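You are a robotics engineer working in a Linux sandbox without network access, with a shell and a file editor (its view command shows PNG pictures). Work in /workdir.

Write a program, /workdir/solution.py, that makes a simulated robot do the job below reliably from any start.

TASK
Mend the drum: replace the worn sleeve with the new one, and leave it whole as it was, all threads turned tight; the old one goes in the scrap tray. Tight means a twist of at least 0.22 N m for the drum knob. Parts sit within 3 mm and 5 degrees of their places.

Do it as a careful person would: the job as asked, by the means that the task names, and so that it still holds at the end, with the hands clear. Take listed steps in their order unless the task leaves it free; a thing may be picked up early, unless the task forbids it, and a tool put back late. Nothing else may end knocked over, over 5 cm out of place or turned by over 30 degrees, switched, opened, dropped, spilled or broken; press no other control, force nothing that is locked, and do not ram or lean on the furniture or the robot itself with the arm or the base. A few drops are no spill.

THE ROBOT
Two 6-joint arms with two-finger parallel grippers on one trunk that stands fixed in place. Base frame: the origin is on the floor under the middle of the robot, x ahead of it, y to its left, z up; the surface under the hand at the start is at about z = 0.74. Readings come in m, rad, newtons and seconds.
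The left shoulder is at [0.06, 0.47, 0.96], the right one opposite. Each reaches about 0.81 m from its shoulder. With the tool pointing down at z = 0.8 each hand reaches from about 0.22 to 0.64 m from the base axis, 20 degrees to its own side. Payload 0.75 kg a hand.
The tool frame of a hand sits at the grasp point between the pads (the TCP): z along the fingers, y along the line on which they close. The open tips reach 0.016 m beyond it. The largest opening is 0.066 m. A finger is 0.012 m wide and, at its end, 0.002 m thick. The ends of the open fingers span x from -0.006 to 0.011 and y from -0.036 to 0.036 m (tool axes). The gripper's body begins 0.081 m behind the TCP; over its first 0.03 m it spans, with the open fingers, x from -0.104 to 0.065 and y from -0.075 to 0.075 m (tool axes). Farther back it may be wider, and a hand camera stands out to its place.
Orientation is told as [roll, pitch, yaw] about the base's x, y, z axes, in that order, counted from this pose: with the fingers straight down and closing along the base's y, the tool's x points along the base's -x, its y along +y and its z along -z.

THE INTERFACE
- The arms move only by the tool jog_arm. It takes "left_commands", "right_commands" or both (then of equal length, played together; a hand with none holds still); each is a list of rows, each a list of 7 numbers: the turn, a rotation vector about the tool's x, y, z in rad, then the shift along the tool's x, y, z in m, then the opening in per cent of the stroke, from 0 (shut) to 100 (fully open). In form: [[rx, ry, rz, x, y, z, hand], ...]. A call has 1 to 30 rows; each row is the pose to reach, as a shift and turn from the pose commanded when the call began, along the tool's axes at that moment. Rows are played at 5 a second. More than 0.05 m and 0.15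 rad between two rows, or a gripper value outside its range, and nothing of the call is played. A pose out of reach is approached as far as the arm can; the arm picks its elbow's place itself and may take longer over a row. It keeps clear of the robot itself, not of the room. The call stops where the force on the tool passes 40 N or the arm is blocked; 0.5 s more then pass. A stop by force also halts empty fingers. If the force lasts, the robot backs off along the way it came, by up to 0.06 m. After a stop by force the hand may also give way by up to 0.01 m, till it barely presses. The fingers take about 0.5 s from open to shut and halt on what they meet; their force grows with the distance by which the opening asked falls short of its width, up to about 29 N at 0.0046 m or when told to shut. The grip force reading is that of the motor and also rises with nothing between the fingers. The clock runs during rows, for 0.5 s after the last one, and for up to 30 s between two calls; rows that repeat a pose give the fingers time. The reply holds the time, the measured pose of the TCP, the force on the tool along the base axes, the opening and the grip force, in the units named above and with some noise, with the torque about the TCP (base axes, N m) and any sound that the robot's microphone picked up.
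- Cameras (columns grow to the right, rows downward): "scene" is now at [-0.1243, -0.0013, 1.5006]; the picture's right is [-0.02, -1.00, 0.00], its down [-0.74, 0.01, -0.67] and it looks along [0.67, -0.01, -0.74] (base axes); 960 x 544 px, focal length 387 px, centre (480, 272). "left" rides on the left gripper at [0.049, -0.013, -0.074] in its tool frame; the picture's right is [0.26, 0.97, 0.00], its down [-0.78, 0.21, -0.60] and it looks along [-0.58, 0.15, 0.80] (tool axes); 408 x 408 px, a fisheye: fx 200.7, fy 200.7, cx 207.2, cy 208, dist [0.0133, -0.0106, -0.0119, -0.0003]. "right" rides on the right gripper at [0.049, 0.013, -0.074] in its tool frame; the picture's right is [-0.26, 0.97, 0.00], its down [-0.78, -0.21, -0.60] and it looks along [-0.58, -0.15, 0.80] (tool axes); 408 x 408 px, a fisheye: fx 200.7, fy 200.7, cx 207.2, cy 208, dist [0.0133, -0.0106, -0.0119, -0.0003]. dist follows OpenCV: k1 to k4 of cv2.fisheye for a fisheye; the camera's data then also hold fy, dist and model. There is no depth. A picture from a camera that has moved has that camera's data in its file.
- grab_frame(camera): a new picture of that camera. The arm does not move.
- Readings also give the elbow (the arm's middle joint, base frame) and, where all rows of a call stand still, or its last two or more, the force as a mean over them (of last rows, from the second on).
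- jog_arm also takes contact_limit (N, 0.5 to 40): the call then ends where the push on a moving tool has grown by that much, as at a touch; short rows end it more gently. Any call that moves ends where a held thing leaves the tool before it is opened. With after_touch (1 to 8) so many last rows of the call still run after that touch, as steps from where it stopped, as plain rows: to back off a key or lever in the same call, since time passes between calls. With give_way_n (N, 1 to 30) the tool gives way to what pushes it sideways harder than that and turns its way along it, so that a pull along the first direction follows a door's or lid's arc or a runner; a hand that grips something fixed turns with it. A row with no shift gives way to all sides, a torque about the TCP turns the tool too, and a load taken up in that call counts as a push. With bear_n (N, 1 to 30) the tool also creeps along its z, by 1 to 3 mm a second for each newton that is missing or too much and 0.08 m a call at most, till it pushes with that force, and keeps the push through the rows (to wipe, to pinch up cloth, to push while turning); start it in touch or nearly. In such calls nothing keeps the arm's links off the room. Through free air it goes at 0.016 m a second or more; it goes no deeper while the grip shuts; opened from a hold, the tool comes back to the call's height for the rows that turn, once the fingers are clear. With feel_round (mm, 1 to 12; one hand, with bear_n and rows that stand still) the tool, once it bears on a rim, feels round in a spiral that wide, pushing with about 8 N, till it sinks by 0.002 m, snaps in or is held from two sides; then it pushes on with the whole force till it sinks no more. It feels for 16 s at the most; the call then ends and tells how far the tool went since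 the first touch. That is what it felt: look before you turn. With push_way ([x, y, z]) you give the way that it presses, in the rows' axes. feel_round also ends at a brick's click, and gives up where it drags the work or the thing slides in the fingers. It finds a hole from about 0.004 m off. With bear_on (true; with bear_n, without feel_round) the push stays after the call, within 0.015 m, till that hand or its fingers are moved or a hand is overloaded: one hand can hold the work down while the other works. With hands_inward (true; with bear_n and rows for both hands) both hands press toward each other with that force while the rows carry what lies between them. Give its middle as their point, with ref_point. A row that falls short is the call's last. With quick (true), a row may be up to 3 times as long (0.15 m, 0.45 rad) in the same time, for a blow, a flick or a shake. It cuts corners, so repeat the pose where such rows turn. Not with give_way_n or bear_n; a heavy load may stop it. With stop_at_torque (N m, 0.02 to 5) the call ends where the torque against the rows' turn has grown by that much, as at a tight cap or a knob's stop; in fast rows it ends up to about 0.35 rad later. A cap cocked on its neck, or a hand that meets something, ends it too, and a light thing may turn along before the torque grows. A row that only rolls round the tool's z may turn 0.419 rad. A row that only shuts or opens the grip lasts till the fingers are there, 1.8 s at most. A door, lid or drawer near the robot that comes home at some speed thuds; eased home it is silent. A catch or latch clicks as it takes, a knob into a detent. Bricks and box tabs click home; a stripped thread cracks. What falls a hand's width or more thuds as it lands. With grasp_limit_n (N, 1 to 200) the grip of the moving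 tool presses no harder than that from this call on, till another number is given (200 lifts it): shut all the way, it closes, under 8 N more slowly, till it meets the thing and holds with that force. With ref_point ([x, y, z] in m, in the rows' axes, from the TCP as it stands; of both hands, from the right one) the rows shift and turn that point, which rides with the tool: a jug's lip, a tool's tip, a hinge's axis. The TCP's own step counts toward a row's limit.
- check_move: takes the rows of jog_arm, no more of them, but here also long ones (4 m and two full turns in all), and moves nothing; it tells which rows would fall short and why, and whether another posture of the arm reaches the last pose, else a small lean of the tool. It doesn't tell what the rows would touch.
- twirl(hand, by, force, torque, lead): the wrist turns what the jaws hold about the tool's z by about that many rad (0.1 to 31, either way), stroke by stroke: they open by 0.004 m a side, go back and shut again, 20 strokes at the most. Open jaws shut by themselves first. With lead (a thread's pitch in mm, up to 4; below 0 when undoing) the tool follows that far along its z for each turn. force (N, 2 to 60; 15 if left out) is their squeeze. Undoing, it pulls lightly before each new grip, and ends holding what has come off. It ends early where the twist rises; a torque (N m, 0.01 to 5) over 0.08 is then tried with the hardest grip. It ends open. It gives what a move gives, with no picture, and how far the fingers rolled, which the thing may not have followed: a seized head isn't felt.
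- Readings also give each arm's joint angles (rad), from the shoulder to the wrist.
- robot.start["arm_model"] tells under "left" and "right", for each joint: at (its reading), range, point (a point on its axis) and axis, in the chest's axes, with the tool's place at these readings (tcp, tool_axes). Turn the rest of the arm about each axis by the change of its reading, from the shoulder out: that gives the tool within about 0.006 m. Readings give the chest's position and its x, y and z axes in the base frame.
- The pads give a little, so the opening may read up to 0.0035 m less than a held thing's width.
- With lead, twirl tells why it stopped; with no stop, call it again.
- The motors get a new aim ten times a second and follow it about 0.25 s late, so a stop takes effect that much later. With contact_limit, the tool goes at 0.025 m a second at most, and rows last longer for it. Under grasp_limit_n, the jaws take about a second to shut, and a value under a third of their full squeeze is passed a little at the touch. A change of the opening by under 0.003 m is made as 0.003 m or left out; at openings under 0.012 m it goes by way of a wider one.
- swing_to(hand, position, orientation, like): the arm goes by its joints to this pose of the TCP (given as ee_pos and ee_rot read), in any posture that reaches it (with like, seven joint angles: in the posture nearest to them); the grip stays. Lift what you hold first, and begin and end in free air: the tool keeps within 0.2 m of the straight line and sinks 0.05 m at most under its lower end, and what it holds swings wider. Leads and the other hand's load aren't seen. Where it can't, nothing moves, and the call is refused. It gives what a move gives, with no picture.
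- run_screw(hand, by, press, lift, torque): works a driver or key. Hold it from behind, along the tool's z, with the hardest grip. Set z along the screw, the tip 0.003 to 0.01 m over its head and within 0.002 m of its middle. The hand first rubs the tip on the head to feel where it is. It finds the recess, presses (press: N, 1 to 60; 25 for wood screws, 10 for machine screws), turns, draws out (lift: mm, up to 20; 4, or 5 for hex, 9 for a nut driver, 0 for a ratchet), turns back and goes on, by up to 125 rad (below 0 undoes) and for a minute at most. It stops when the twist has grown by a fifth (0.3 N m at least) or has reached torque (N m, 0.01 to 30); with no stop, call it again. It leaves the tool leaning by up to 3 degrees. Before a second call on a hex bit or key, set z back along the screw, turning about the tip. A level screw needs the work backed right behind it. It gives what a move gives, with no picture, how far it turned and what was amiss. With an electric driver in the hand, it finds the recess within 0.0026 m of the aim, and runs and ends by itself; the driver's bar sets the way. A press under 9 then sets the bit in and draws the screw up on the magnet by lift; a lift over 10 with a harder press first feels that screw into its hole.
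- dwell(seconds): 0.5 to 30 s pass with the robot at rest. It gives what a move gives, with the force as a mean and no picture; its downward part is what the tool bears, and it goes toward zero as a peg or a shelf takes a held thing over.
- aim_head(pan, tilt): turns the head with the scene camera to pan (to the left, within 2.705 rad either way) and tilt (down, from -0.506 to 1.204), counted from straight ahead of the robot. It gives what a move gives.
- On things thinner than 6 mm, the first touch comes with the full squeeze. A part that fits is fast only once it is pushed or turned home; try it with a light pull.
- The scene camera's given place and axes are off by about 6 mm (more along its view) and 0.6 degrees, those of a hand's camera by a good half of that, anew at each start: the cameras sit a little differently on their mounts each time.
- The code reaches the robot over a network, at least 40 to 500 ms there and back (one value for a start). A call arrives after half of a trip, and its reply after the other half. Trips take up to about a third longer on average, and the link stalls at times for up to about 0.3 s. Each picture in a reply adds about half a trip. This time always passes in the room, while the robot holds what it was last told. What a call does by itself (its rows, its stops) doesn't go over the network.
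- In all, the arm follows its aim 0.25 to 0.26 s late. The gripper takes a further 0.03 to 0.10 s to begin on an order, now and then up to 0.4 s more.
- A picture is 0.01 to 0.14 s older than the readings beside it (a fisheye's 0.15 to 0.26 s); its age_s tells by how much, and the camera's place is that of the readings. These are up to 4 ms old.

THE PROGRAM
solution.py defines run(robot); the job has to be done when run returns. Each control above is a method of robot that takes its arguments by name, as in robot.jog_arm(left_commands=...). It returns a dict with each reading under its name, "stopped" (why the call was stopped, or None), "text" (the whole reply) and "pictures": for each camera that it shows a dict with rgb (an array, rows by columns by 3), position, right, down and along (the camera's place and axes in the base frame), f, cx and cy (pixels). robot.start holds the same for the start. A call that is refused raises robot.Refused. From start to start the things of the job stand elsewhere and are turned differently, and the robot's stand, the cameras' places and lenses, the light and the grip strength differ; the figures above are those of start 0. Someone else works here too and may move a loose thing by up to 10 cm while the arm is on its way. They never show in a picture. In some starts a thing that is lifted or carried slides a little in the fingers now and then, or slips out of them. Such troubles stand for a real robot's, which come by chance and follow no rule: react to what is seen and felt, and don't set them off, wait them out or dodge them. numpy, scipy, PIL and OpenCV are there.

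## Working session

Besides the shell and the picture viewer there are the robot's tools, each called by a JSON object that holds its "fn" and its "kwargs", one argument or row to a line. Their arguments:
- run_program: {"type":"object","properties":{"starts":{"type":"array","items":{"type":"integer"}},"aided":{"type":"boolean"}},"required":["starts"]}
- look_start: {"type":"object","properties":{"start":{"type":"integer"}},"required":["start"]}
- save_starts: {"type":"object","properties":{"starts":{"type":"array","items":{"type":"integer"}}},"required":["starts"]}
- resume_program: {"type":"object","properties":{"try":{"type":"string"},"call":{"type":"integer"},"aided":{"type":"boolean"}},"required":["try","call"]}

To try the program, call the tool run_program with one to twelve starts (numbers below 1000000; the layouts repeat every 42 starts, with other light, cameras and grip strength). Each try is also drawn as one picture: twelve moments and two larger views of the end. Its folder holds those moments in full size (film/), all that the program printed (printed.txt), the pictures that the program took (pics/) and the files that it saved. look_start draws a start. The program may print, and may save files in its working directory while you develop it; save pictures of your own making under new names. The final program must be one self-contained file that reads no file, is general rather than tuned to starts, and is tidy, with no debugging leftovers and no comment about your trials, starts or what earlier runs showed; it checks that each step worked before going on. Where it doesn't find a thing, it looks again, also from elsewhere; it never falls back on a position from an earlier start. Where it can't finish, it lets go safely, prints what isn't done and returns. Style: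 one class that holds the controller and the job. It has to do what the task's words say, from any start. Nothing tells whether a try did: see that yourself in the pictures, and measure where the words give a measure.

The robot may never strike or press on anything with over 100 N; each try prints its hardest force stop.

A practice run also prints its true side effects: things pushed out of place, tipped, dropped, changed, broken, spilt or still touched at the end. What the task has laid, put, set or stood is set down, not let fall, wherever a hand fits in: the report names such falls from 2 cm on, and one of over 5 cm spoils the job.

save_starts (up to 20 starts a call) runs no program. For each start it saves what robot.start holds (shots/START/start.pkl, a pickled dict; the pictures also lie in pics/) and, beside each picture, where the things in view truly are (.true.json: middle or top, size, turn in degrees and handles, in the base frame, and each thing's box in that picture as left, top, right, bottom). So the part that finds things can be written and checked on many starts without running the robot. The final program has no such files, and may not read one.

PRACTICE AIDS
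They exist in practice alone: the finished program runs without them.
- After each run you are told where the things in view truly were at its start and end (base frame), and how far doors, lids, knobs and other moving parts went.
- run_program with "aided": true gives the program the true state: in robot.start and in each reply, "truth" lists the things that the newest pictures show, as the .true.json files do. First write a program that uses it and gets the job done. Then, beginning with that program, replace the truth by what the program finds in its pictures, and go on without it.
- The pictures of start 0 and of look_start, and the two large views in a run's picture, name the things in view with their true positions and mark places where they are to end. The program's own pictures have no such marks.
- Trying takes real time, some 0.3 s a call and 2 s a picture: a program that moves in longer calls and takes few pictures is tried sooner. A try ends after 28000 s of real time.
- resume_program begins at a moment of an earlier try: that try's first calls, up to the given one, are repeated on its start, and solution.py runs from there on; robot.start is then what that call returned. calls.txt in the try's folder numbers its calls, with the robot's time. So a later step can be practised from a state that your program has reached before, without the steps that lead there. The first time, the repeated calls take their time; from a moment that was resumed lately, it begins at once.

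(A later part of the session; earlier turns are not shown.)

{"fn": "run_program", "kwargs": {
  "starts": [40,3062,455,445,1027,3050,2023,421,3058,449],
  "aided": true
}}

```text
start 40: the program ran to its end; ended at 106 s after 57 calls; force stops 0; side effects: none; picture: runs/037_start40/film.png
truly, at the start (base frame, m): drum setting post middle [0.364, -0.069, 0.816], turned -99.0 degrees; wide steel flange middle [0.364, -0.069, 0.779], turned -99.0 degrees; new sleeve middle [0.371, 0.139, 0.769], turned 17.0 degrees; blue fine sleeve middle [0.364, -0.069, 0.839], turned -99.0 degrees; thick alloy flange middle [0.364, -0.069, 0.864], turned -99.0 degrees; drum knob middle [0.364, -0.069, 0.88], turned -99.0 degrees; worn sleeve middle [0.364, -0.069, 0.801], turned -99.0 degrees; scrap tray top [0.39, -0.22, 0.754], turned -89.0 degrees; sanding drum parts board middle [0.325, 0.029, 0.745], turned -89.0 degrees; scrap tray middle [0.39, -0.22, 0.764], turned -89.0 degrees; sanding drum leaflet middle [0.657, -0.085, 0.873], turned -80.0 degrees
truly, at the end (base frame, m): drum setting post middle [0.364, -0.069, 0.816], turned -99.0 degrees; wide steel flange middle [0.364, -0.069, 0.779], turned -99.0 degrees; new sleeve middle [0.371, 0.139, 0.769], turned 17.0 degrees; blue fine sleeve middle [0.364, -0.069, 0.839], turned -99.0 degrees; thick alloy flange middle [0.364, -0.069, 0.864], turned -99.0 degrees; drum knob middle [0.364, -0.069, 0.88], turned -99.0 degrees; worn sleeve middle [0.364, -0.069, 0.801], turned -99.0 degrees; scrap tray top [0.39, -0.22, 0.754], turned -89.0 degrees; scrap tray middle [0.39, -0.22, 0.764], turned -89.0 degrees

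start 3062: the program ran to its end; ended at 121 s after 59 calls; force stops 0; side effects: none; picture: runs/037_start3062/film.png
truly, at the start (base frame, m): drum setting post middle [0.36, 0.17, 0.816], turned -113.0 degrees; wide steel flange middle [0.36, 0.17, 0.779], turned -113.0 degrees; new sleeve middle [0.349, 0.41, 0.769], turned 74.0 degrees; blue fine sleeve middle [0.36, 0.17, 0.839], turned -113.0 degrees; thick alloy flange middle [0.36, 0.17, 0.864], turned -113.0 degrees; drum knob middle [0.36, 0.17, 0.88], turned -113.0 degrees; worn sleeve middle [0.36, 0.17, 0.801], turned -113.0 degrees; scrap tray top [0.384, -0.14, 0.754], turned -93.0 degrees; sanding drum parts board middle [0.335, 0.113, 0.745], turned -93.0 degrees; scrap tray middle [0.384, -0.14, 0.764], turned -93.0 degrees; blue work t-shirt middle [0.662, 0.38, 0.784], its own corners (two of the hem, then the upper outer ends) [[0.568, 0.372, 0.743], [0.672, 0.398, 0.742], [0.581, 0.251, 0.752], [0.593, 0.439, 0.741]], the middle of its top edge [0.772, 0.348, 0.745], 12% lying open; sanding drum leaflet middle [0.665, -0.081, 0.873], turned -84.0 degrees
truly, at the end (base frame, m): drum setting post middle [0.36, 0.17, 0.816], turned -113.0 degrees; wide steel flange middle [0.36, 0.17, 0.779], turned -113.0 degrees; new sleeve middle [0.349, 0.41, 0.769], turned 74.0 degrees; blue fine sleeve middle [0.36, 0.17, 0.839], turned -113.0 degrees; thick alloy flange middle [0.36, 0.17, 0.864], turned -113.0 degrees; drum knob middle [0.36, 0.17, 0.88], turned -113.0 degrees; worn sleeve middle [0.36, 0.17, 0.801], turned -113.0 degrees; scrap tray top [0.384, -0.14, 0.754], turned -93.0 degrees

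start 455: the program ran to its end; ended at 111 s after 64 calls; force stops 0; side effects: none; picture: runs/037_start455/film.png
truly, at the start (base frame, m): drum setting post middle [0.404, 0.182, 0.816], turned -133.0 degrees; wide steel flange middle [0.404, 0.182, 0.779], turned -133.0 degrees; new sleeve middle [0.324, 0.374, 0.769], turned 133.0 degrees; blue fine sleeve middle [0.404, 0.182, 0.839], turned -133.0 degrees; thick alloy flange middle [0.404, 0.182, 0.864], turned -133.0 degrees; drum knob middle [0.404, 0.182, 0.88], turned -133.0 degrees; worn sleeve middle [0.404, 0.182, 0.801], turned -133.0 degrees; scrap tray top [0.375, -0.003, 0.754], turned -91.0 degrees; scrap tray middle [0.375, -0.003, 0.764], turned -91.0 degrees; sanding drum parts board middle [0.319, 0.248, 0.745], turned -91.0 degrees; sanding drum leaflet middle [0.661, 0.055, 0.873], turned -98.0 degrees; blue work t-shirt middle [0.662, 0.529, 0.784], its own corners (two of the hem, then the upper outer ends) [[0.568, 0.521, 0.743], [0.672, 0.547, 0.742], [0.581, 0.401, 0.752], [0.593, 0.589, 0.741]], the middle of its top edge [0.772, 0.497, 0.745], 12% lying open
truly, at the end (base frame, m): drum setting post middle [0.404, 0.182, 0.816], turned -133.0 degrees; wide steel flange middle [0.404, 0.182, 0.779], turned -133.0 degrees; new sleeve middle [0.324, 0.374, 0.769], turned 133.0 degrees; blue fine sleeve middle [0.404, 0.182, 0.839], turned -133.0 degrees; thick alloy flange middle [0.404, 0.182, 0.864], turned -133.0 degrees; drum knob middle [0.404, 0.182, 0.88], turned -133.0 degrees; worn sleeve middle [0.404, 0.182, 0.801], turned -133.0 degrees; scrap tray top [0.375, -0.003, 0.754], turned -91.0 degrees; sanding drum parts board middle [0.319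, 0.248, 0.745], turned -91.0 degrees

start 445: the program ran to its end; ended at 106 s after 60 calls; force stops 0; side effects: none; picture: runs/037_start445/film.png
truly, at the start (base frame, m): drum setting post middle [0.352, 0.077, 0.816], turned -111.0 degrees; wide steel flange middle [0.352, 0.077, 0.779], turned -111.0 degrees; new sleeve middle [0.422, 0.261, 0.769], turned -99.0 degrees; blue fine sleeve middle [0.352, 0.077, 0.839], turned -111.0 degrees; thick alloy flange middle [0.352, 0.077, 0.864], turned -111.0 degrees; drum knob middle [0.352, 0.077, 0.88], turned -111.0 degrees; worn sleeve middle [0.352, 0.077, 0.801], turned -111.0 degrees; scrap tray top [0.389, -0.102, 0.754], turned -93.0 degrees; scrap tray middle [0.389, -0.102, 0.764], turned -93.0 degrees; sanding drum parts board middle [0.344, 0.151, 0.745], turned -93.0 degrees; sanding drum leaflet middle [0.676, -0.036, 0.873], turned -97.0 degrees; blue work t-shirt middle [0.662, 0.43, 0.784], its own corners (two of the hem, then the upper outer ends) [[0.568, 0.422, 0.743], [0.672, 0.448, 0.742], [0.581, 0.301, 0.752], [0.593, 0.489, 0.741]], the middle of its top edge [0.772, 0.398, 0.745], 12% lying open
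truly, at the end (base frame, m): drum setting post middle [0.352, 0.077, 0.816], turned -111.0 degrees; wide steel flange middle [0.352, 0.077, 0.779], turned -111.0 degrees; new sleeve middle [0.422, 0.261, 0.769], turned -99.0 degrees; blue fine sleeve middle [0.352, 0.077, 0.839], turned -111.0 degrees; thick alloy flange middle [0.352, 0.077, 0.864], turned -111.0 degrees; drum knob middle [0.352, 0.077, 0.88], turned -111.0 degrees; worn sleeve middle [0.352, 0.077, 0.801], turned -111.0 degrees; scrap tray top [0.389, -0.102, 0.754], turned -93.0 degrees; blue work t-shirt middle [0.662, 0.43, 0.784], its own corners (two of the hem, then the upper outer ends) [[0.568, 0.422, 0.743], [0.672, 0.448, 0.742], [0.581, 0.301, 0.752], [0.593, 0.489, 0.741]], the middle of its top edge [0.772, 0.398, 0.745], 12% lying open

start 1027: the program ran to its end; ended at 107 s after 61 calls; force stops 0; side effects: none; picture: runs/037_start1027/film.png
truly, at the start (base frame, m): drum setting post middle [0.321, 0.095, 0.816], turned -108.0 degrees; wide steel flange middle [0.321, 0.095, 0.779], turned -108.0 degrees; new sleeve middle [0.425, 0.316, 0.769], turned -44.0 degrees; blue fine sleeve middle [0.321, 0.095, 0.839], turned -108.0 degrees; thick alloy flange middle [0.321, 0.095, 0.864], turned -108.0 degrees; drum knob middle [0.321, 0.095, 0.88], turned -108.0 degrees; worn sleeve middle [0.321, 0.095, 0.801], turned -108.0 degrees; scrap tray top [0.394, -0.065, 0.754], turned -88.0 degrees; scrap tray middle [0.394, -0.065, 0.764], turned -88.0 degrees; sanding drum parts board middle [0.326, 0.183, 0.745], turned -88.0 degrees; sanding drum leaflet middle [0.639, 0.004, 0.873], turned -93.0 degrees
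truly, at the end (base frame, m): drum setting post middle [0.321, 0.095, 0.816], turned -108.0 degrees; wide steel flange middle [0.321, 0.095, 0.779], turned -108.0 degrees; new sleeve middle [0.425, 0.316, 0.769], turned -44.0 degrees; blue fine sleeve middle [0.321, 0.095, 0.839], turned -108.0 degrees; thick alloy flange middle [0.321, 0.095, 0.864], turned -108.0 degrees; drum knob middle [0.321, 0.095, 0.88], turned -108.0 degrees; worn sleeve middle [0.321, 0.095, 0.801], turned -108.0 degrees; scrap tray top [0.394, -0.065, 0.754], turned -88.0 degrees; sanding drum parts board middle [0.326, 0.183, 0.745], turned -88.0 degrees; blue work t-shirt middle [0.662, 0.479, 0.784], its own corners (two of the hem, then the upper outer ends) [[0.568, 0.471, 0.743], [0.672, 0.497, 0.742], [0.581, 0.351, 0.752], [0.593, 0.539, 0.741]], the middle of its top edge [0.772, 0.447, 0.745], 12% lying open

start 3050: the program ran to its end; ended at 106 s after 57 calls; force stops 0; side effects: none; picture: runs/037_start3050/film.png
truly, at the start (base frame, m): drum setting post middle [0.382, 0.078, 0.816], turned -81.0 degrees; wide steel flange middle [0.382, 0.078, 0.779], turned -81.0 degrees; new sleeve middle [0.251, 0.177, 0.769], turned -106.0 degrees; blue fine sleeve middle [0.382, 0.078, 0.839], turned -81.0 degrees; thick alloy flange middle [0.382, 0.078, 0.864], turned -81.0 degrees; drum knob middle [0.382, 0.078, 0.88], turned -81.0 degrees; worn sleeve middle [0.382, 0.078, 0.801], turned -81.0 degrees; scrap tray top [0.369, -0.15, 0.754], turned -93.0 degrees; scrap tray middle [0.369, -0.15, 0.764], turned -93.0 degrees; sanding drum parts board middle [0.323, 0.103, 0.745], turned -93.0 degrees
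truly, at the end (base frame, m): drum setting post middle [0.382, 0.078, 0.816], turned -81.0 degrees; wide steel flange middle [0.382, 0.078, 0.779], turned -81.0 degrees; new sleeve middle [0.251, 0.177, 0.769], turned -106.0 degrees; blue fine sleeve middle [0.382, 0.078, 0.839], turned -81.0 degrees; thick alloy flange middle [0.382, 0.078, 0.864], turned -81.0 degrees; drum knob middle [0.382, 0.078, 0.88], turned -81.0 degrees; worn sleeve middle [0.382, 0.078, 0.801], turned -81.0 degrees; scrap tray top [0.369, -0.15, 0.754], turned -93.0 degrees

start 2023: the program ran to its end; ended at 114 s after 60 calls; force stops 0; side effects: none; picture: runs/037_start2023/film.png
truly, at the start (base frame, m): drum setting post middle [0.317, 0.21, 0.816], turned -38.0 degrees; wide steel flange middle [0.317, 0.21, 0.779], turned -38.0 degrees; new sleeve middle [0.383, 0.416, 0.769], turned -94.0 degrees; blue fine sleeve middle [0.317, 0.21, 0.839], turned -38.0 degrees; thick alloy flange middle [0.317, 0.21, 0.864], turned -38.0 degrees; drum knob middle [0.317, 0.21, 0.88], turned -38.0 degrees; worn sleeve middle [0.317, 0.21, 0.801], turned -38.0 degrees; scrap tray top [0.374, -0.064, 0.754], turned -90.0 degrees; scrap tray middle [0.374, -0.064, 0.764], turned -90.0 degrees; sanding drum parts board middle [0.313, 0.185, 0.745], turned -90.0 degrees; sanding drum leaflet middle [0.663, 0.072, 0.873], turned -96.0 degrees
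truly, at the end (base frame, m): drum setting post middle [0.317, 0.21, 0.816], turned -38.0 degrees; wide steel flange middle [0.317, 0.21, 0.779], turned -38.0 degrees; new sleeve middle [0.383, 0.416, 0.769], turned -94.0 degrees; blue fine sleeve middle [0.317, 0.21, 0.839], turned -38.0 degrees; thick alloy flange middle [0.317, 0.21, 0.864], turned -38.0 degrees; drum knob middle [0.317, 0.21, 0.88], turned -38.0 degrees; worn sleeve middle [0.317, 0.21, 0.801], turned -38.0 degrees; scrap tray top [0.374, -0.064, 0.754], turned -90.0 degrees; sanding drum parts board middle [0.313, 0.185, 0.745], turned -90.0 degrees; blue work t-shirt middle [0.662, 0.479, 0.784], its own corners (two of the hem, then the upper outer ends) [[0.568, 0.471, 0.743], [0.672, 0.497, 0.742], [0.581, 0.351, 0.752], [0.593, 0.539, 0.741]], the middle of its top edge [0.772, 0.447, 0.745], 12% lying open

start 421: the program ran to its end; ended at 96 s after 58 calls; force stops 0; side effects: none; picture: runs/037_start421/film.png
truly, at the start (base frame, m): drum setting post middle [0.31, 0.28, 0.816], turned -149.0 degrees; wide steel flange middle [0.31, 0.28, 0.779], turned -149.0 degrees; new sleeve middle [0.332, 0.428, 0.769], turned -8.0 degrees; blue fine sleeve middle [0.31, 0.28, 0.839], turned -149.0 degrees; thick alloy flange middle [0.31, 0.28, 0.864], turned -149.0 degrees; drum knob middle [0.31, 0.28, 0.88], turned -149.0 degrees; worn sleeve middle [0.31, 0.28, 0.801], turned -149.0 degrees; scrap tray top [0.396, -0.041, 0.754], turned -93.0 degrees; sanding drum parts board middle [0.352, 0.212, 0.745], turned -93.0 degrees
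truly, at the end (base frame, m): drum setting post middle [0.31, 0.28, 0.816], turned -149.0 degrees; wide steel flange middle [0.31, 0.28, 0.779], turned -149.0 degrees; new sleeve middle [0.332, 0.428, 0.769], turned -8.0 degrees; blue fine sleeve middle [0.31, 0.28, 0.839], turned -149.0 degrees; thick alloy flange middle [0.31, 0.28, 0.864], turned -149.0 degrees; drum knob middle [0.31, 0.28, 0.88], turned -149.0 degrees; worn sleeve middle [0.31, 0.28, 0.801], turned -149.0 degrees; scrap tray top [0.396, -0.041, 0.754], turned -93.0 degrees; blue work t-shirt middle [0.662, 0.53, 0.784], its own corners (two of the hem, then the upper outer ends) [[0.568, 0.522, 0.743], [0.672, 0.548, 0.742], [0.581, 0.401, 0.752], [0.593, 0.589, 0.741]], the middle of its top edge [0.772, 0.498, 0.745], 12% lying open; sanding drum parts board middle [0.352, 0.212, 0.745], turned -93.0 degrees

start 3058: the program ran to its end; ended at 105 s after 57 calls; force stops 0; side effects: none; picture: runs/037_start3058/film.png
truly, at the start (base frame, m): drum setting post middle [0.338, 0.007, 0.816], turned -115.0 degrees; wide steel flange middle [0.338, 0.007, 0.779], turned -115.0 degrees; new sleeve middle [0.434, 0.129, 0.769], turned -175.0 degrees; blue fine sleeve middle [0.338, 0.007, 0.839], turned -115.0 degrees; thick alloy flange middle [0.338, 0.007, 0.864], turned -115.0 degrees; drum knob middle [0.338, 0.007, 0.88], turned -115.0 degrees; worn sleeve middle [0.338, 0.007, 0.801], turned -115.0 degrees; scrap tray top [0.423, -0.254, 0.754], turned -95.0 degrees; scrap tray middle [0.423, -0.254, 0.764], turned -95.0 degrees; sanding drum parts board middle [0.385, 0.0, 0.745], turned -95.0 degrees; sanding drum leaflet middle [0.713, -0.084, 0.873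], turned -95.0 degrees
truly, at the end (base frame, m): drum setting post middle [0.338, 0.007, 0.816], turned -115.0 degrees; wide steel flange middle [0.338, 0.007, 0.779], turned -115.0 degrees; new sleeve middle [0.434, 0.129, 0.769], turned -175.0 degrees; blue fine sleeve middle [0.338, 0.007, 0.839], turned -115.0 degrees; thick alloy flange middle [0.338, 0.007, 0.864], turned -115.0 degrees; drum knob middle [0.338, 0.007, 0.88], turned -115.0 degrees; worn sleeve middle [0.338, 0.007, 0.801], turned -115.0 degrees; scrap tray top [0.423, -0.254, 0.754], turned -95.0 degrees; scrap tray middle [0.423, -0.254, 0.764], turned -95.0 degrees

start 449: the program ran to its end; ended at 98 s after 54 calls; force stops 0; side effects: none; picture: runs/037_start449/film.png
truly, at the start (base frame, m): drum setting post middle [0.488, 0.086, 0.816], turned -45.0 degrees; wide steel flange middle [0.488, 0.086, 0.779], turned -45.0 degrees; new sleeve middle [0.497, 0.251, 0.769], turned -29.0 degrees; blue fine sleeve middle [0.488, 0.086, 0.839], turned -45.0 degrees; thick alloy flange middle [0.488, 0.086, 0.864], turned -45.0 degrees; drum knob middle [0.488, 0.086, 0.88], turned -45.0 degrees; worn sleeve middle [0.488, 0.086, 0.801], turned -45.0 degrees; scrap tray top [0.545, -0.19, 0.754], turned -94.0 degrees; scrap tray middle [0.545, -0.19, 0.764], turned -94.0 degrees; sanding drum parts board middle [0.503, 0.064, 0.745], turned -94.0 degrees
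truly, at the end (base frame, m): drum setting post middle [0.488, 0.086, 0.816], turned -45.0 degrees; wide steel flange middle [0.488, 0.086, 0.779], turned -45.0 degrees; new sleeve middle [0.497, 0.251, 0.769], turned -29.0 degrees; blue fine sleeve middle [0.488, 0.086, 0.839], turned -45.0 degrees; thick alloy flange middle [0.488, 0.086, 0.864], turned -45.0 degrees; drum knob middle [0.488, 0.086, 0.88], turned -45.0 degrees; worn sleeve middle [0.488, 0.086, 0.801], turned -45.0 degrees; scrap tray top [0.545, -0.19, 0.754], turned -94.0 degrees
```

```bash
cd /workdir && ls && wc -l src/*.py dev/solution_033.py && diff -r src src_033 | head -200
```

```text
__pycache__
build.sh
dev
pics
runs
shots
solution.py
src
src_014
src_015
src_026
src_030
src_033
start0
v
   215 src/0_head.py
    94 src/1_kin.py
   139 src/2_motion.py
   288 src/3_vision.py
   201 src/4_plan.py
   405 src/5_job.py
    53 src/9_dev.py
  1304 dev/solution_033.py
  2699 total
diff -r src/0_head.py src_033/0_head.py
13d12
< STAND_X, STAND_Z = 0.17, 0.835          # the upper front edge of the robot's stand
26d24
< BACK_LEANS = (-0.15, -0.3, -0.45)       # for what stands close to the robot
29,35c27,32
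< # Points in the tool's frame: on the fingers' rail, the open fingers, the bracket ahead and the camera behind.
< RAIL = np.array([[x, y, -0.079] for x in (-0.036, 0.0, 0.036) for y in np.linspace(-0.075, 0.075, 9)])
< HAND = np.r_[RAIL,
<              [[0.003 + edge * x, side * y, z] for side in (-1, 1) for edge in (-1, 1)
<               for x, y, z in ((0.007, 0.036, 0.016), (0.014, 0.047, -0.01), (0.022, 0.06, -0.04))],
<              [[x, y, z] for y in (-0.025, 0.0, 0.025)
<               for x, z in ((-0.104, -0.095), (-0.082, -0.09), (-0.06, -0.09), (0.05, -0.07), (0.068, -0.075))]]
---
> # Points on the open fingers, their rail, the bracket ahead of it and the camera behind it, in the tool's frame.
> HAND = np.array([[0.003 + edge * x, side * y, z] for side in (-1, 1) for edge in (-1, 1)
>                  for x, y, z in ((0.007, 0.036, 0.016), (0.014, 0.047, -0.01), (0.022, 0.06, -0.04))]
>                 + [[x, y, -0.079] for x in (-0.036, 0.0, 0.036) for y in np.linspace(-0.075, 0.075, 9)]
>                 + [[x, y, z] for y in (-0.025, 0.0, 0.025)
>                    for x, z in ((-0.104, -0.095), (-0.082, -0.09), (-0.06, -0.09), (0.05, -0.07), (0.068, -0.075))])
diff -r src/2_motion.py src_033/2_motion.py
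72,75d71
<     def relax(self, arm):
<         """Stop pushing: aim at where the joints are."""
<         self.send(arm, [arm.q - self.slack(arm, arm.q)[0]])
< 
diff -r src/4_plan.py src_033/4_plan.py
113,115c113,117
<         """The least gap between each of these points and the drum and the things but one."""
<         gaps = [np.maximum(apart(points, self.post.p) - radius, points[:, 2] - top)
<                 for radius, top in ((0.028, SPINDLE_Z - 0.013), (0.012, SPINDLE_Z)) if not at_post]
---
>         """The least gap between each of these points and the robot's stand, the drum and the things but one."""
>         gaps = [np.maximum(points[:, 0] - 0.18, points[:, 2] - 0.835)]
>         if not at_post:
>             gaps += [np.maximum(apart(points, self.post.p) - radius, points[:, 2] - top)
>                      for radius, top in ((0.028, SPINDLE_Z - 0.013), (0.012, SPINDLE_Z))]
124,129d125
<     @staticmethod
<     def stand_gap(edge, p, R):
<         """The room to spare at the robot's stand. The robot won't lower the fingers' rail over it at all."""
<         x, _, z = (p + HAND @ R.T).T
<         return min(np.maximum(x - edge - 0.012, z - STAND_Z - 0.006).min(), x[:len(RAIL)].min() - edge)
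< 
141,142d136
<         q = self.joints_for(arm, p, self.attitude(arm, p, 0, lean), arm.q)
<         edge = STAND_X + self.error_basis(arm, q)[0] @ arm.bias
147c141
<                         (self.wrist_bend(arm, tcp, R) - 0.25) / 10, self.stand_gap(edge, tcp, R),
---
>                         (self.wrist_bend(arm, tcp, R) - 0.25) / 10,
159c153
<         room = np.min([self.room_for(spots, thing), apart(spots, self.post.p) - 0.075, spots[:, 0] - STAND_X - 0.05], 0)
---
>         room = np.minimum(self.room_for(spots, thing), apart(spots, self.post.p) - 0.075)
188,189c182
<             takers = self.ways(thing, thing.p, LEANS + BACK_LEANS, True)
<             bringers = self.ways(thing, self.target(thing, goal), LEANS)
---
>             takers, bringers = self.ways(thing, thing.p, LEANS, True), self.ways(thing, self.target(thing, goal), LEANS)
191c184
<             pairs = sorted(((a, b) for a in takers for b in bringers), key=lambda pair: abs(pair[0][1]) + pair[1][1])
---
>             pairs = sorted(((a, b) for a in takers for b in bringers), key=lambda pair: pair[0][1] + pair[1][1])
diff -r src/5_job.py src_033/5_job.py
96d95
<         self.relax(arm)
```

```bash
cd /workdir && cp dev/solution_033.py solution.py && cat build.sh && cat src/0_head.py src/1_kin.py
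```

```text
#!/bin/bash
cd /workdir
if [ "$1" = final ]; then (cat src/[0-8]_*.py | grep -v '#DEV'; printf '\n\ndef run(robot):\n    DrumMender(robot).mend()\n') > solution.py; else cat src/[0-9]_*.py > solution.py; fi
python -m py_compile solution.py && wc -l solution.py
"""Replace the worn sleeve of a sanding drum that stands on its setting post."""
from types import SimpleNamespace as Bag

import cv2
import numpy as np
from scipy.spatial.transform import Rotation

UP = np.array([0.0, 0.0, 1.0])
FLAT = np.array([1.0, 1.0, 0.0])
DOWN = np.diag([-1.0, 1.0, -1.0])       # the tool's axes with the fingers straight down
JOINTS = [0, 1, 3, 4, 5, 6]             # the readings that belong to real joints
STROKE = 0.066
STAND_X, STAND_Z = 0.17, 0.835          # the upper front edge of the robot's stand
TABLE_Z = 0.74
MAT_Z = 0.75
MAT_HALF = np.array([0.1627, 0.338])
TRAVEL_Z = MAT_Z + 0.19                 # from here on a held part clears the post
SPINDLE_Z = MAT_Z + 0.132
CLEAR_Z = SPINDLE_Z + 0.012
TRAY_HALF = np.array([0.06, 0.05])
TRAY_FLOOR = 0.004
PITCH = 0.0015
TIGHT = 0.47                            # the twist to read, in N m: the 0.22 asked for, friction and a margin
EASY = 0.004                            # the margin of reach and of room that is sought
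LEANS = (0.0, 0.15, 0.3, 0.45, 0.6, 0.75, 0.9)
BACK_LEANS = (-0.15, -0.3, -0.45)       # for what stands close to the robot
RIGHTING_LEANS = (-0.3, 0.45, -0.45, 0.6, -0.15, 0.3, -0.6, 0.15)

# Points in the tool's frame: on the fingers' rail, the open fingers, the bracket ahead and the camera behind.
RAIL = np.array([[x, y, -0.079] for x in (-0.036, 0.0, 0.036) for y in np.linspace(-0.075, 0.075, 9)])
HAND = np.r_[RAIL,
             [[0.003 + edge * x, side * y, z] for side in (-1, 1) for edge in (-1, 1)
              for x, y, z in ((0.007, 0.036, 0.016), (0.014, 0.047, -0.01), (0.022, 0.06, -0.04))],
             [[x, y, z] for y in (-0.025, 0.0, 0.025)
              for x, z in ((-0.104, -0.095), (-0.082, -0.09), (-0.06, -0.09), (0.05, -0.07), (0.068, -0.075))]]
# Balls that cover a finger: the place along the tool's z, and the radius.
FINGER = ((0.006, 0.008), (-0.012, 0.016), (-0.036, 0.026), (-0.06, 0.032))

# Middle and half range of each colour as (ln R/G, ln B/G, ln G), counted from the mat's colour, and whether it glares.
TINTS = {
    "mat": (0.0, 0.0, -0.2, 0.08, 0.08, 0.9, 0),
    "grey": (0.1, 0.13, 0.1, 0.08, 0.07, 0.8, 1),
    "alloy": (0.12, 0.11, 0.35, 0.08, 0.07, 0.55, 1),
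    "dark": (0.14, 0.09, -0.75, 0.09, 0.09, 0.7, 0),
    "yellow": (0.24, -0.46, 0.1, 0.28, 0.4, 1.1, 1),
    "red": (0.72, -0.1, -0.9, 0.36, 0.2, 1.4, 0),
    "blue": (-0.19, 0.42, -0.6, 0.2, 0.2, 1.3, 0),
    "tan": (0.24, -0.12, -0.4, 0.12, 0.14, 0.8, 0),
}
GLARE = np.float32([0, 0, 3])           # stands for the colour of what is too bright for the camera


def turn(vector):
    return Rotation.from_rotvec(vector).as_matrix()


def turn_of(matrix):
    return Rotation.from_matrix(matrix).as_rotvec()


def unit(v):
    return v / (np.linalg.norm(v, axis=-1, keepdims=True) + 1e-12)


def size(v):
    return np.linalg.norm(v, axis=-1)


def lean_of(up):
    """The tool's lean at which this direction in its frame points up."""
    return np.arctan2(-up[0], -up[2])


def apart(a, b):
    return size((a - b) * FLAT)


def margin(box, half, points):
    """How far points lie inside a rectangle."""
    return (half - np.abs((points - box.p) @ box.R[:, :2])).min(-1)


def wrap(angle, period=2 * np.pi):
    return (angle + period / 2) % period - period / 2


def grid(*ticks):
    return np.stack(np.meshgrid(*ticks), -1).reshape(-1, len(ticks))


def ring(radius, z, count=48, lobes=0.0):
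    angle = np.arange(count) * 2 * np.pi / count
    radius = radius + lobes * np.cos(6 * angle)
    return np.c_[radius * np.cos(angle), radius * np.sin(angle), np.full(count, z)]


def oblong(half, z, step):
    corners = np.c_[np.array([[1, 1], [-1, 1], [-1, -1], [1, -1], [1, 1]]) * half, np.full(5, z)]
    return np.vstack([np.linspace(a, b, int(size(b - a) / step), endpoint=False) for a, b in zip(corners, corners[1:])])


def rim(points, face, tint):
    """Edge points round a loop; face is 1 for a top edge, -1 for a bottom edge, 0 if it is always seen."""
    along = unit(np.roll(points, -1, 0) - np.roll(points, 1, 0))
    return np.c_[points, along, np.cross(along, UP), np.tile(np.r_[face * UP, TINTS[tint]], (len(points), 1))]


def flank(points, heights, tint):
    """Edge points on a wall, seen where the wall turns out of sight."""
    out = np.cross(unit(np.roll(points, -1, 0) - points), UP)
    rest = np.c_[0 * out + UP, out, np.roll(out, 1, 0), np.tile(TINTS[tint], (len(points), 1))]
    return np.vstack([np.c_[points + UP * z, rest] for z in heights])


def outline(*edges):
    points, along, wall, face, tint = np.split(np.vstack(edges), [3, 6, 9, 12], 1)
    return Bag(points=points, along=along, wall=wall, face=face, tint=tint)


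def likeness(tint, colours):
    middle, span, glares = np.split(np.float32(tint), [3, 6], -1)
    near = 1 / (1 + np.square(np.square((colours - middle) / span)).sum(-1))
    return np.where(colours[..., 2] == GLARE[2], glares[..., 0], near)


def make_thing(name, radius, upright, *toppled, seat=None, **figures):
    """A thing and the ways in which it can lie. Each way tells its shape about its middle, and:

    half: the middle's height; period: the turn that repeats it; pinch: how far over the middle the pads take it;
    width: their opening then; tilt: its turn away from upright; righting: the turn that tips it back;
    tipped: how much higher its middle is after that.
    Of a part of the drum, seat is the middle's height on the post, rest that to which it slides by itself,
    and entry that where it first meets the post.
    Its place is "post", "mat", "tray", "hand", "lost", or "astray" if it has been found again.
    """
    upright = dict(dict(tilt=0.0, righting=0.0, tipped=0.0, period=0.0), **upright)
    return Bag(name=name, radius=radius, lies=[upright] + [dict(upright, **lie) for lie in toppled], **upright,
               seat=seat, **figures, p=UP * (seat or upright["half"]), R=np.eye(3), place="mat")


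def turns_of(thing):
    """Turns about the vertical that cover all the looks of a thing, lying as it does."""
    yaws = np.arange(0, max(thing.period - 0.1, 0.1), max(np.pi / 12, thing.period / 16))
    return [turn(UP * yaw) @ turn([thing.tilt, 0, 0]) for yaw in yaws]


def make_post():
    return make_thing("post", 0.062, dict(
        half=0.01, edges=outline(rim(ring(0.0618, 0.0, 72), 0, "grey")),
        patches=[(ring(0.057, 0.001, 24), "grey"), (ring(0.018, 0.1, 12), "dark")]))


def make_tray():
    return make_thing("scrap tray", size(TRAY_HALF), dict(
        half=0.014, period=np.pi, edges=outline(rim(oblong(TRAY_HALF, 0.014, 0.006), 0, "grey")),
        patches=[(np.vstack([oblong(TRAY_HALF - 0.004, 0.014, 0.014), ring(0.02, 0.014, 8)]), "grey")]))


def make_knob():
    star, hub = ring(0.0187, 0.0, 72, 0.0023), ring(0.011, 0.0, 36)
    upright = dict(half=0.0115, period=np.pi / 3, pinch=0.001, width=0.0353,
                   edges=outline(rim(star + UP * 0.0115, 1, "dark"), rim(star, -1, "dark"),
                                 rim(ring(0.0076, 0.0127, 36), 0, "yellow")),
                   patches=[(ring(0.017, 0.01, 24, 0.0023), "dark"), (ring(0.004, 0.0127, 6), "yellow")])
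    toppled = dict(width=0.04, pinch=-0.003,
                   edges=outline(rim(star + UP * 0.0055, 1, "dark"), rim(star - UP * 0.007, -1, "dark"),
                                 rim(hub - UP * 0.0175, -1, "dark"), flank(star, (-0.004, -0.001, 0.002), "dark"),
                                 flank(hub, (-0.016, -0.014, -0.012), "dark")),
                   patches=[(np.vstack([ring(0.017, z, 12, 0.0023) for z in (-0.005, 0.004)]
                                       + [ring(radius, -0.016, 8) for radius in (0.005, 0.009)]), "dark")])
    return make_thing("knob", 0.021, upright,
                      dict(tilt=0.75, righting=0.7, half=0.016, tipped=-0.004, period=2 * np.pi, width=0.039),
                      dict(toppled, tilt=np.pi / 2, righting=0.85, half=0.018, tipped=0.003, period=2 * np.pi),
                      dict(toppled, tilt=np.pi, righting=1.35, half=0.0055, tipped=0.015, pinch=0.002, width=0.0353),
                      seat=0.1305, rest=0.139, entry=0.1435, squeeze=200)


def make_flange():
    return make_thing("flange", 0.027, dict(
        half=0.005, pinch=0.0025, width=0.0525,
        edges=outline(rim(ring(0.0271, 0.005), 0, "alloy"), rim(ring(0.0065, 0.005, 16)[::-1], 0, "alloy")),
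        patches=[(np.vstack([ring(0.0245, 0.005, 20), ring(0.014, 0.005, 8)]), "alloy")]),
        seat=0.114, rest=0.114, entry=0.137, squeeze=200)


def make_sleeve(name, tint, seat):
    outer = [rim(ring(0.0258, face * 0.019), face, tint) for face in (1, -1)]
    inner = [rim(ring(0.0239, face * 0.019, 36)[::-1], face, tint) for face in (1, -1)]
    upright = dict(half=0.019, pinch=0.002, width=0.049, edges=outline(*outer, *inner),
                   patches=[(np.vstack([ring(0.024, z, 14) for z in (-0.017, 0, 0.017)]), tint)])
    lying = dict(tilt=np.pi / 2, righting=0.85, half=0.0258, tipped=0.0055, period=np.pi, pinch=-0.004,
                 edges=outline(*outer, flank(ring(0.0258, 0.0, 24), np.linspace(-0.015, 0.015, 9), tint)))
    return make_thing(name, 0.0255, upright, lying, seat=seat, rest=seat, entry=0.128, squeeze=15)


class DrumMender:
    """The controller and the job. Places are kept in a frame that is tied to the green mat."""

    def __init__(self, robot):
        self.robot = robot
        self.arms = [self.make_arm(name) for name in ("left", "right")]
        self.take(robot.start)
        for arm in self.arms:
            arm.aim = arm.q - self.slack(arm, arm.q)[0]
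        self.mat = make_thing("mat", size(MAT_HALF), dict(
            half=0.0, period=np.pi, edges=outline(rim(oblong(MAT_HALF, 0.0, 0.011), 0, "mat"))))
        self.post, self.tray, self.knob, self.flange = make_post(), make_tray(), make_knob(), make_flange()
        self.blue = make_sleeve("blue sleeve", "blue", 0.089)
        self.worn = make_sleeve("worn sleeve", "tan", 0.051)
        self.new = make_sleeve("new sleeve", "red", 0.051)
        self.things = [self.post, self.tray, self.knob, self.flange, self.blue, self.worn, self.new]
        for thing in (self.knob, self.flange, self.blue, self.worn):
            thing.place = "post"
        self.fitter = None              # the arm that works at the post

    # ------------------------------------------------------------------ the arms' model

    def make_arm(self, name):
        model = self.robot.start["arm_model"][name]
        chest = np.array(self.robot.start["chest position"])
        points, tcp = np.array(model["point"])[JOINTS] + chest, np.array(model["tcp"]) + chest
        spread = np.r_[[0.012] * 3, 0.005, 0.005, 0.02, [0.02] * 3, [0.05] * 3, 0.03, 0.03, 0.005, 0.005]
        bones = size(points[2] - points[1]), size(points[4] - points[2])
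        return Bag(name=name, at=np.array(model["at"])[JOINTS], limits=np.array(model["range"])[JOINTS],
                   points=points, axes=unit(np.array(model["axis"])[JOINTS]), tcp=tcp,
                   tool=turn(turn_of(np.array(model["tool_axes"]).T)), hand=size(tcp - points[4]),
                   bones=bones, bias=np.zeros(len(spread)), doubt=np.diag(spread ** 2), play=np.zeros(6),
                   opening=100.0, load=None, parked=False)

    @staticmethod
    def forward(arm, q):
        """The tool's place and axes, the Jacobian and the joints' places."""
        R, t, axes, points = np.eye(3), np.zeros(3), [], []
        for Q, axis, point in zip(turn(arm.axes * (q - arm.at)[:, None]), arm.axes, arm.points):
            axes.append(R @ axis)
            points.append(R @ point + t)
            R, t = R @ Q, t + R @ (point - Q @ point)
        p = R @ arm.tcp + t
        return p, R @ arm.tool, np.c_[np.cross(axes, p - np.array(points)), axes].T, points

    def inverse(self, arm, p, R, q):
        for _ in range(40):
            p0, R0, J, _ = self.forward(arm, q)
            miss = np.r_[p - p0, turn_of(R @ R0.T)]
            if np.abs(miss).max() < 2e-5:
                break
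            step = np.linalg.solve(J.T @ J + 1e-5 * np.eye(6), J.T @ miss)
            q = np.clip(q + step * min(1.0, 0.3 / np.abs(step).max()), *arm.limits.T)
        return q

    def levers(self, arm, q):
        """How far the hand's weight hangs out from the shoulder and from the elbow."""
        p, _, _, points = self.forward(arm, q)
        return size(((p + points[4]) / 2 - points[1:3]) * FLAT)

    @staticmethod
    def stand_basis(p):
        basis = np.eye(6)
        basis[:3, 3:] = np.cross(np.eye(3), p - [0.4, 0.1, MAT_Z]).T
        return basis

    def error_basis(self, arm, q):
        """How offsets of the stand, the joints and the hand, and the arm's sag move the tool from where it is read."""
        p, R, J, _ = self.forward(arm, q)
        return np.c_[self.stand_basis(p), J, J[:, 1:3] * self.levers(arm, q), np.r_[np.zeros((3, 2)), R[:, :2]]]

    def slack(self, arm, q):
        """Middle and half width of the band in which friction lets each joint rest off its aim."""
        lever = self.levers(arm, q)[0]
        return (np.array([0, 0.051 * lever, 0.006, 0, 0.001, 0]),
                np.array([0.004, 0.045 * lever, 0.007, 0.003, 0.004, 0.003]))

    def pose(self, arm):
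        """Where the tool truly is."""
        error = self.error_basis(arm, arm.q) @ arm.bias + arm.play
        return arm.read[0] + error[:3], turn(error[3:]) @ arm.read[1]

    def joints_for(self, arm, p, R, q):
        for _ in range(2):
            error = self.error_basis(arm, q) @ arm.bias + arm.play
            read = p - error[:3], turn(-error[3:]) @ R
            stretch = read[0] - arm.hand * read[1][:, 2] - arm.points[1]
            q = self.inverse(arm, read[0] - unit(stretch) * max(size(stretch) - sum(arm.bones) + 0.002, 0), read[1], q)
        return q

    def overreach(self, arm, p, R):
        """By how much a pose lies beyond easy reach. In a nearly straight arm, friction reads as a large force."""
        shoulder = arm.points[1] + self.stand_basis(arm.points[1])[:3] @ arm.bias[:6]
        return size(p - arm.hand * R[:, 2] - shoulder) - sum(arm.bones) + 0.033

    @staticmethod
    def wrist_bend(arm, p, R):
        """The angle by which the tool hangs down from the forearm. A nearly straight wrist can't be steered."""
        way, (upper, fore) = p - arm.hand * R[:, 2] - arm.points[1], arm.bones
        dip = np.arccos(np.clip((way @ way + fore ** 2 - upper ** 2) / (2 * size(way) * fore), -1, 1))
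        axis = unit(np.cross(UP, way))
        forearm = turn(dip * axis) @ unit(way)
        return np.arccos(forearm @ R[:, 2]) * np.sign(np.cross(forearm, R[:, 2]) @ axis)

    def take(self, reply):
        for arm in self.arms:
            arm.read = (np.array(reply[arm.name + "_ee_pos"]),
                        Rotation.from_euler("xyz", reply[arm.name + "_ee_rot"]).as_matrix() @ DOWN)
            q = np.array(reply[arm.name + "_joint angles"])[JOINTS]
            arm.q = np.clip(self.inverse(arm, *arm.read, q), q - 0.003, q + 0.003)
            arm.width = reply[arm.name + "_width"]
            arm.push = reply[arm.name + "_wrist_force"][2]  #DEV
            arm.twist = -arm.read[1][:, 2] @ reply[arm.name + "_torque"]
```

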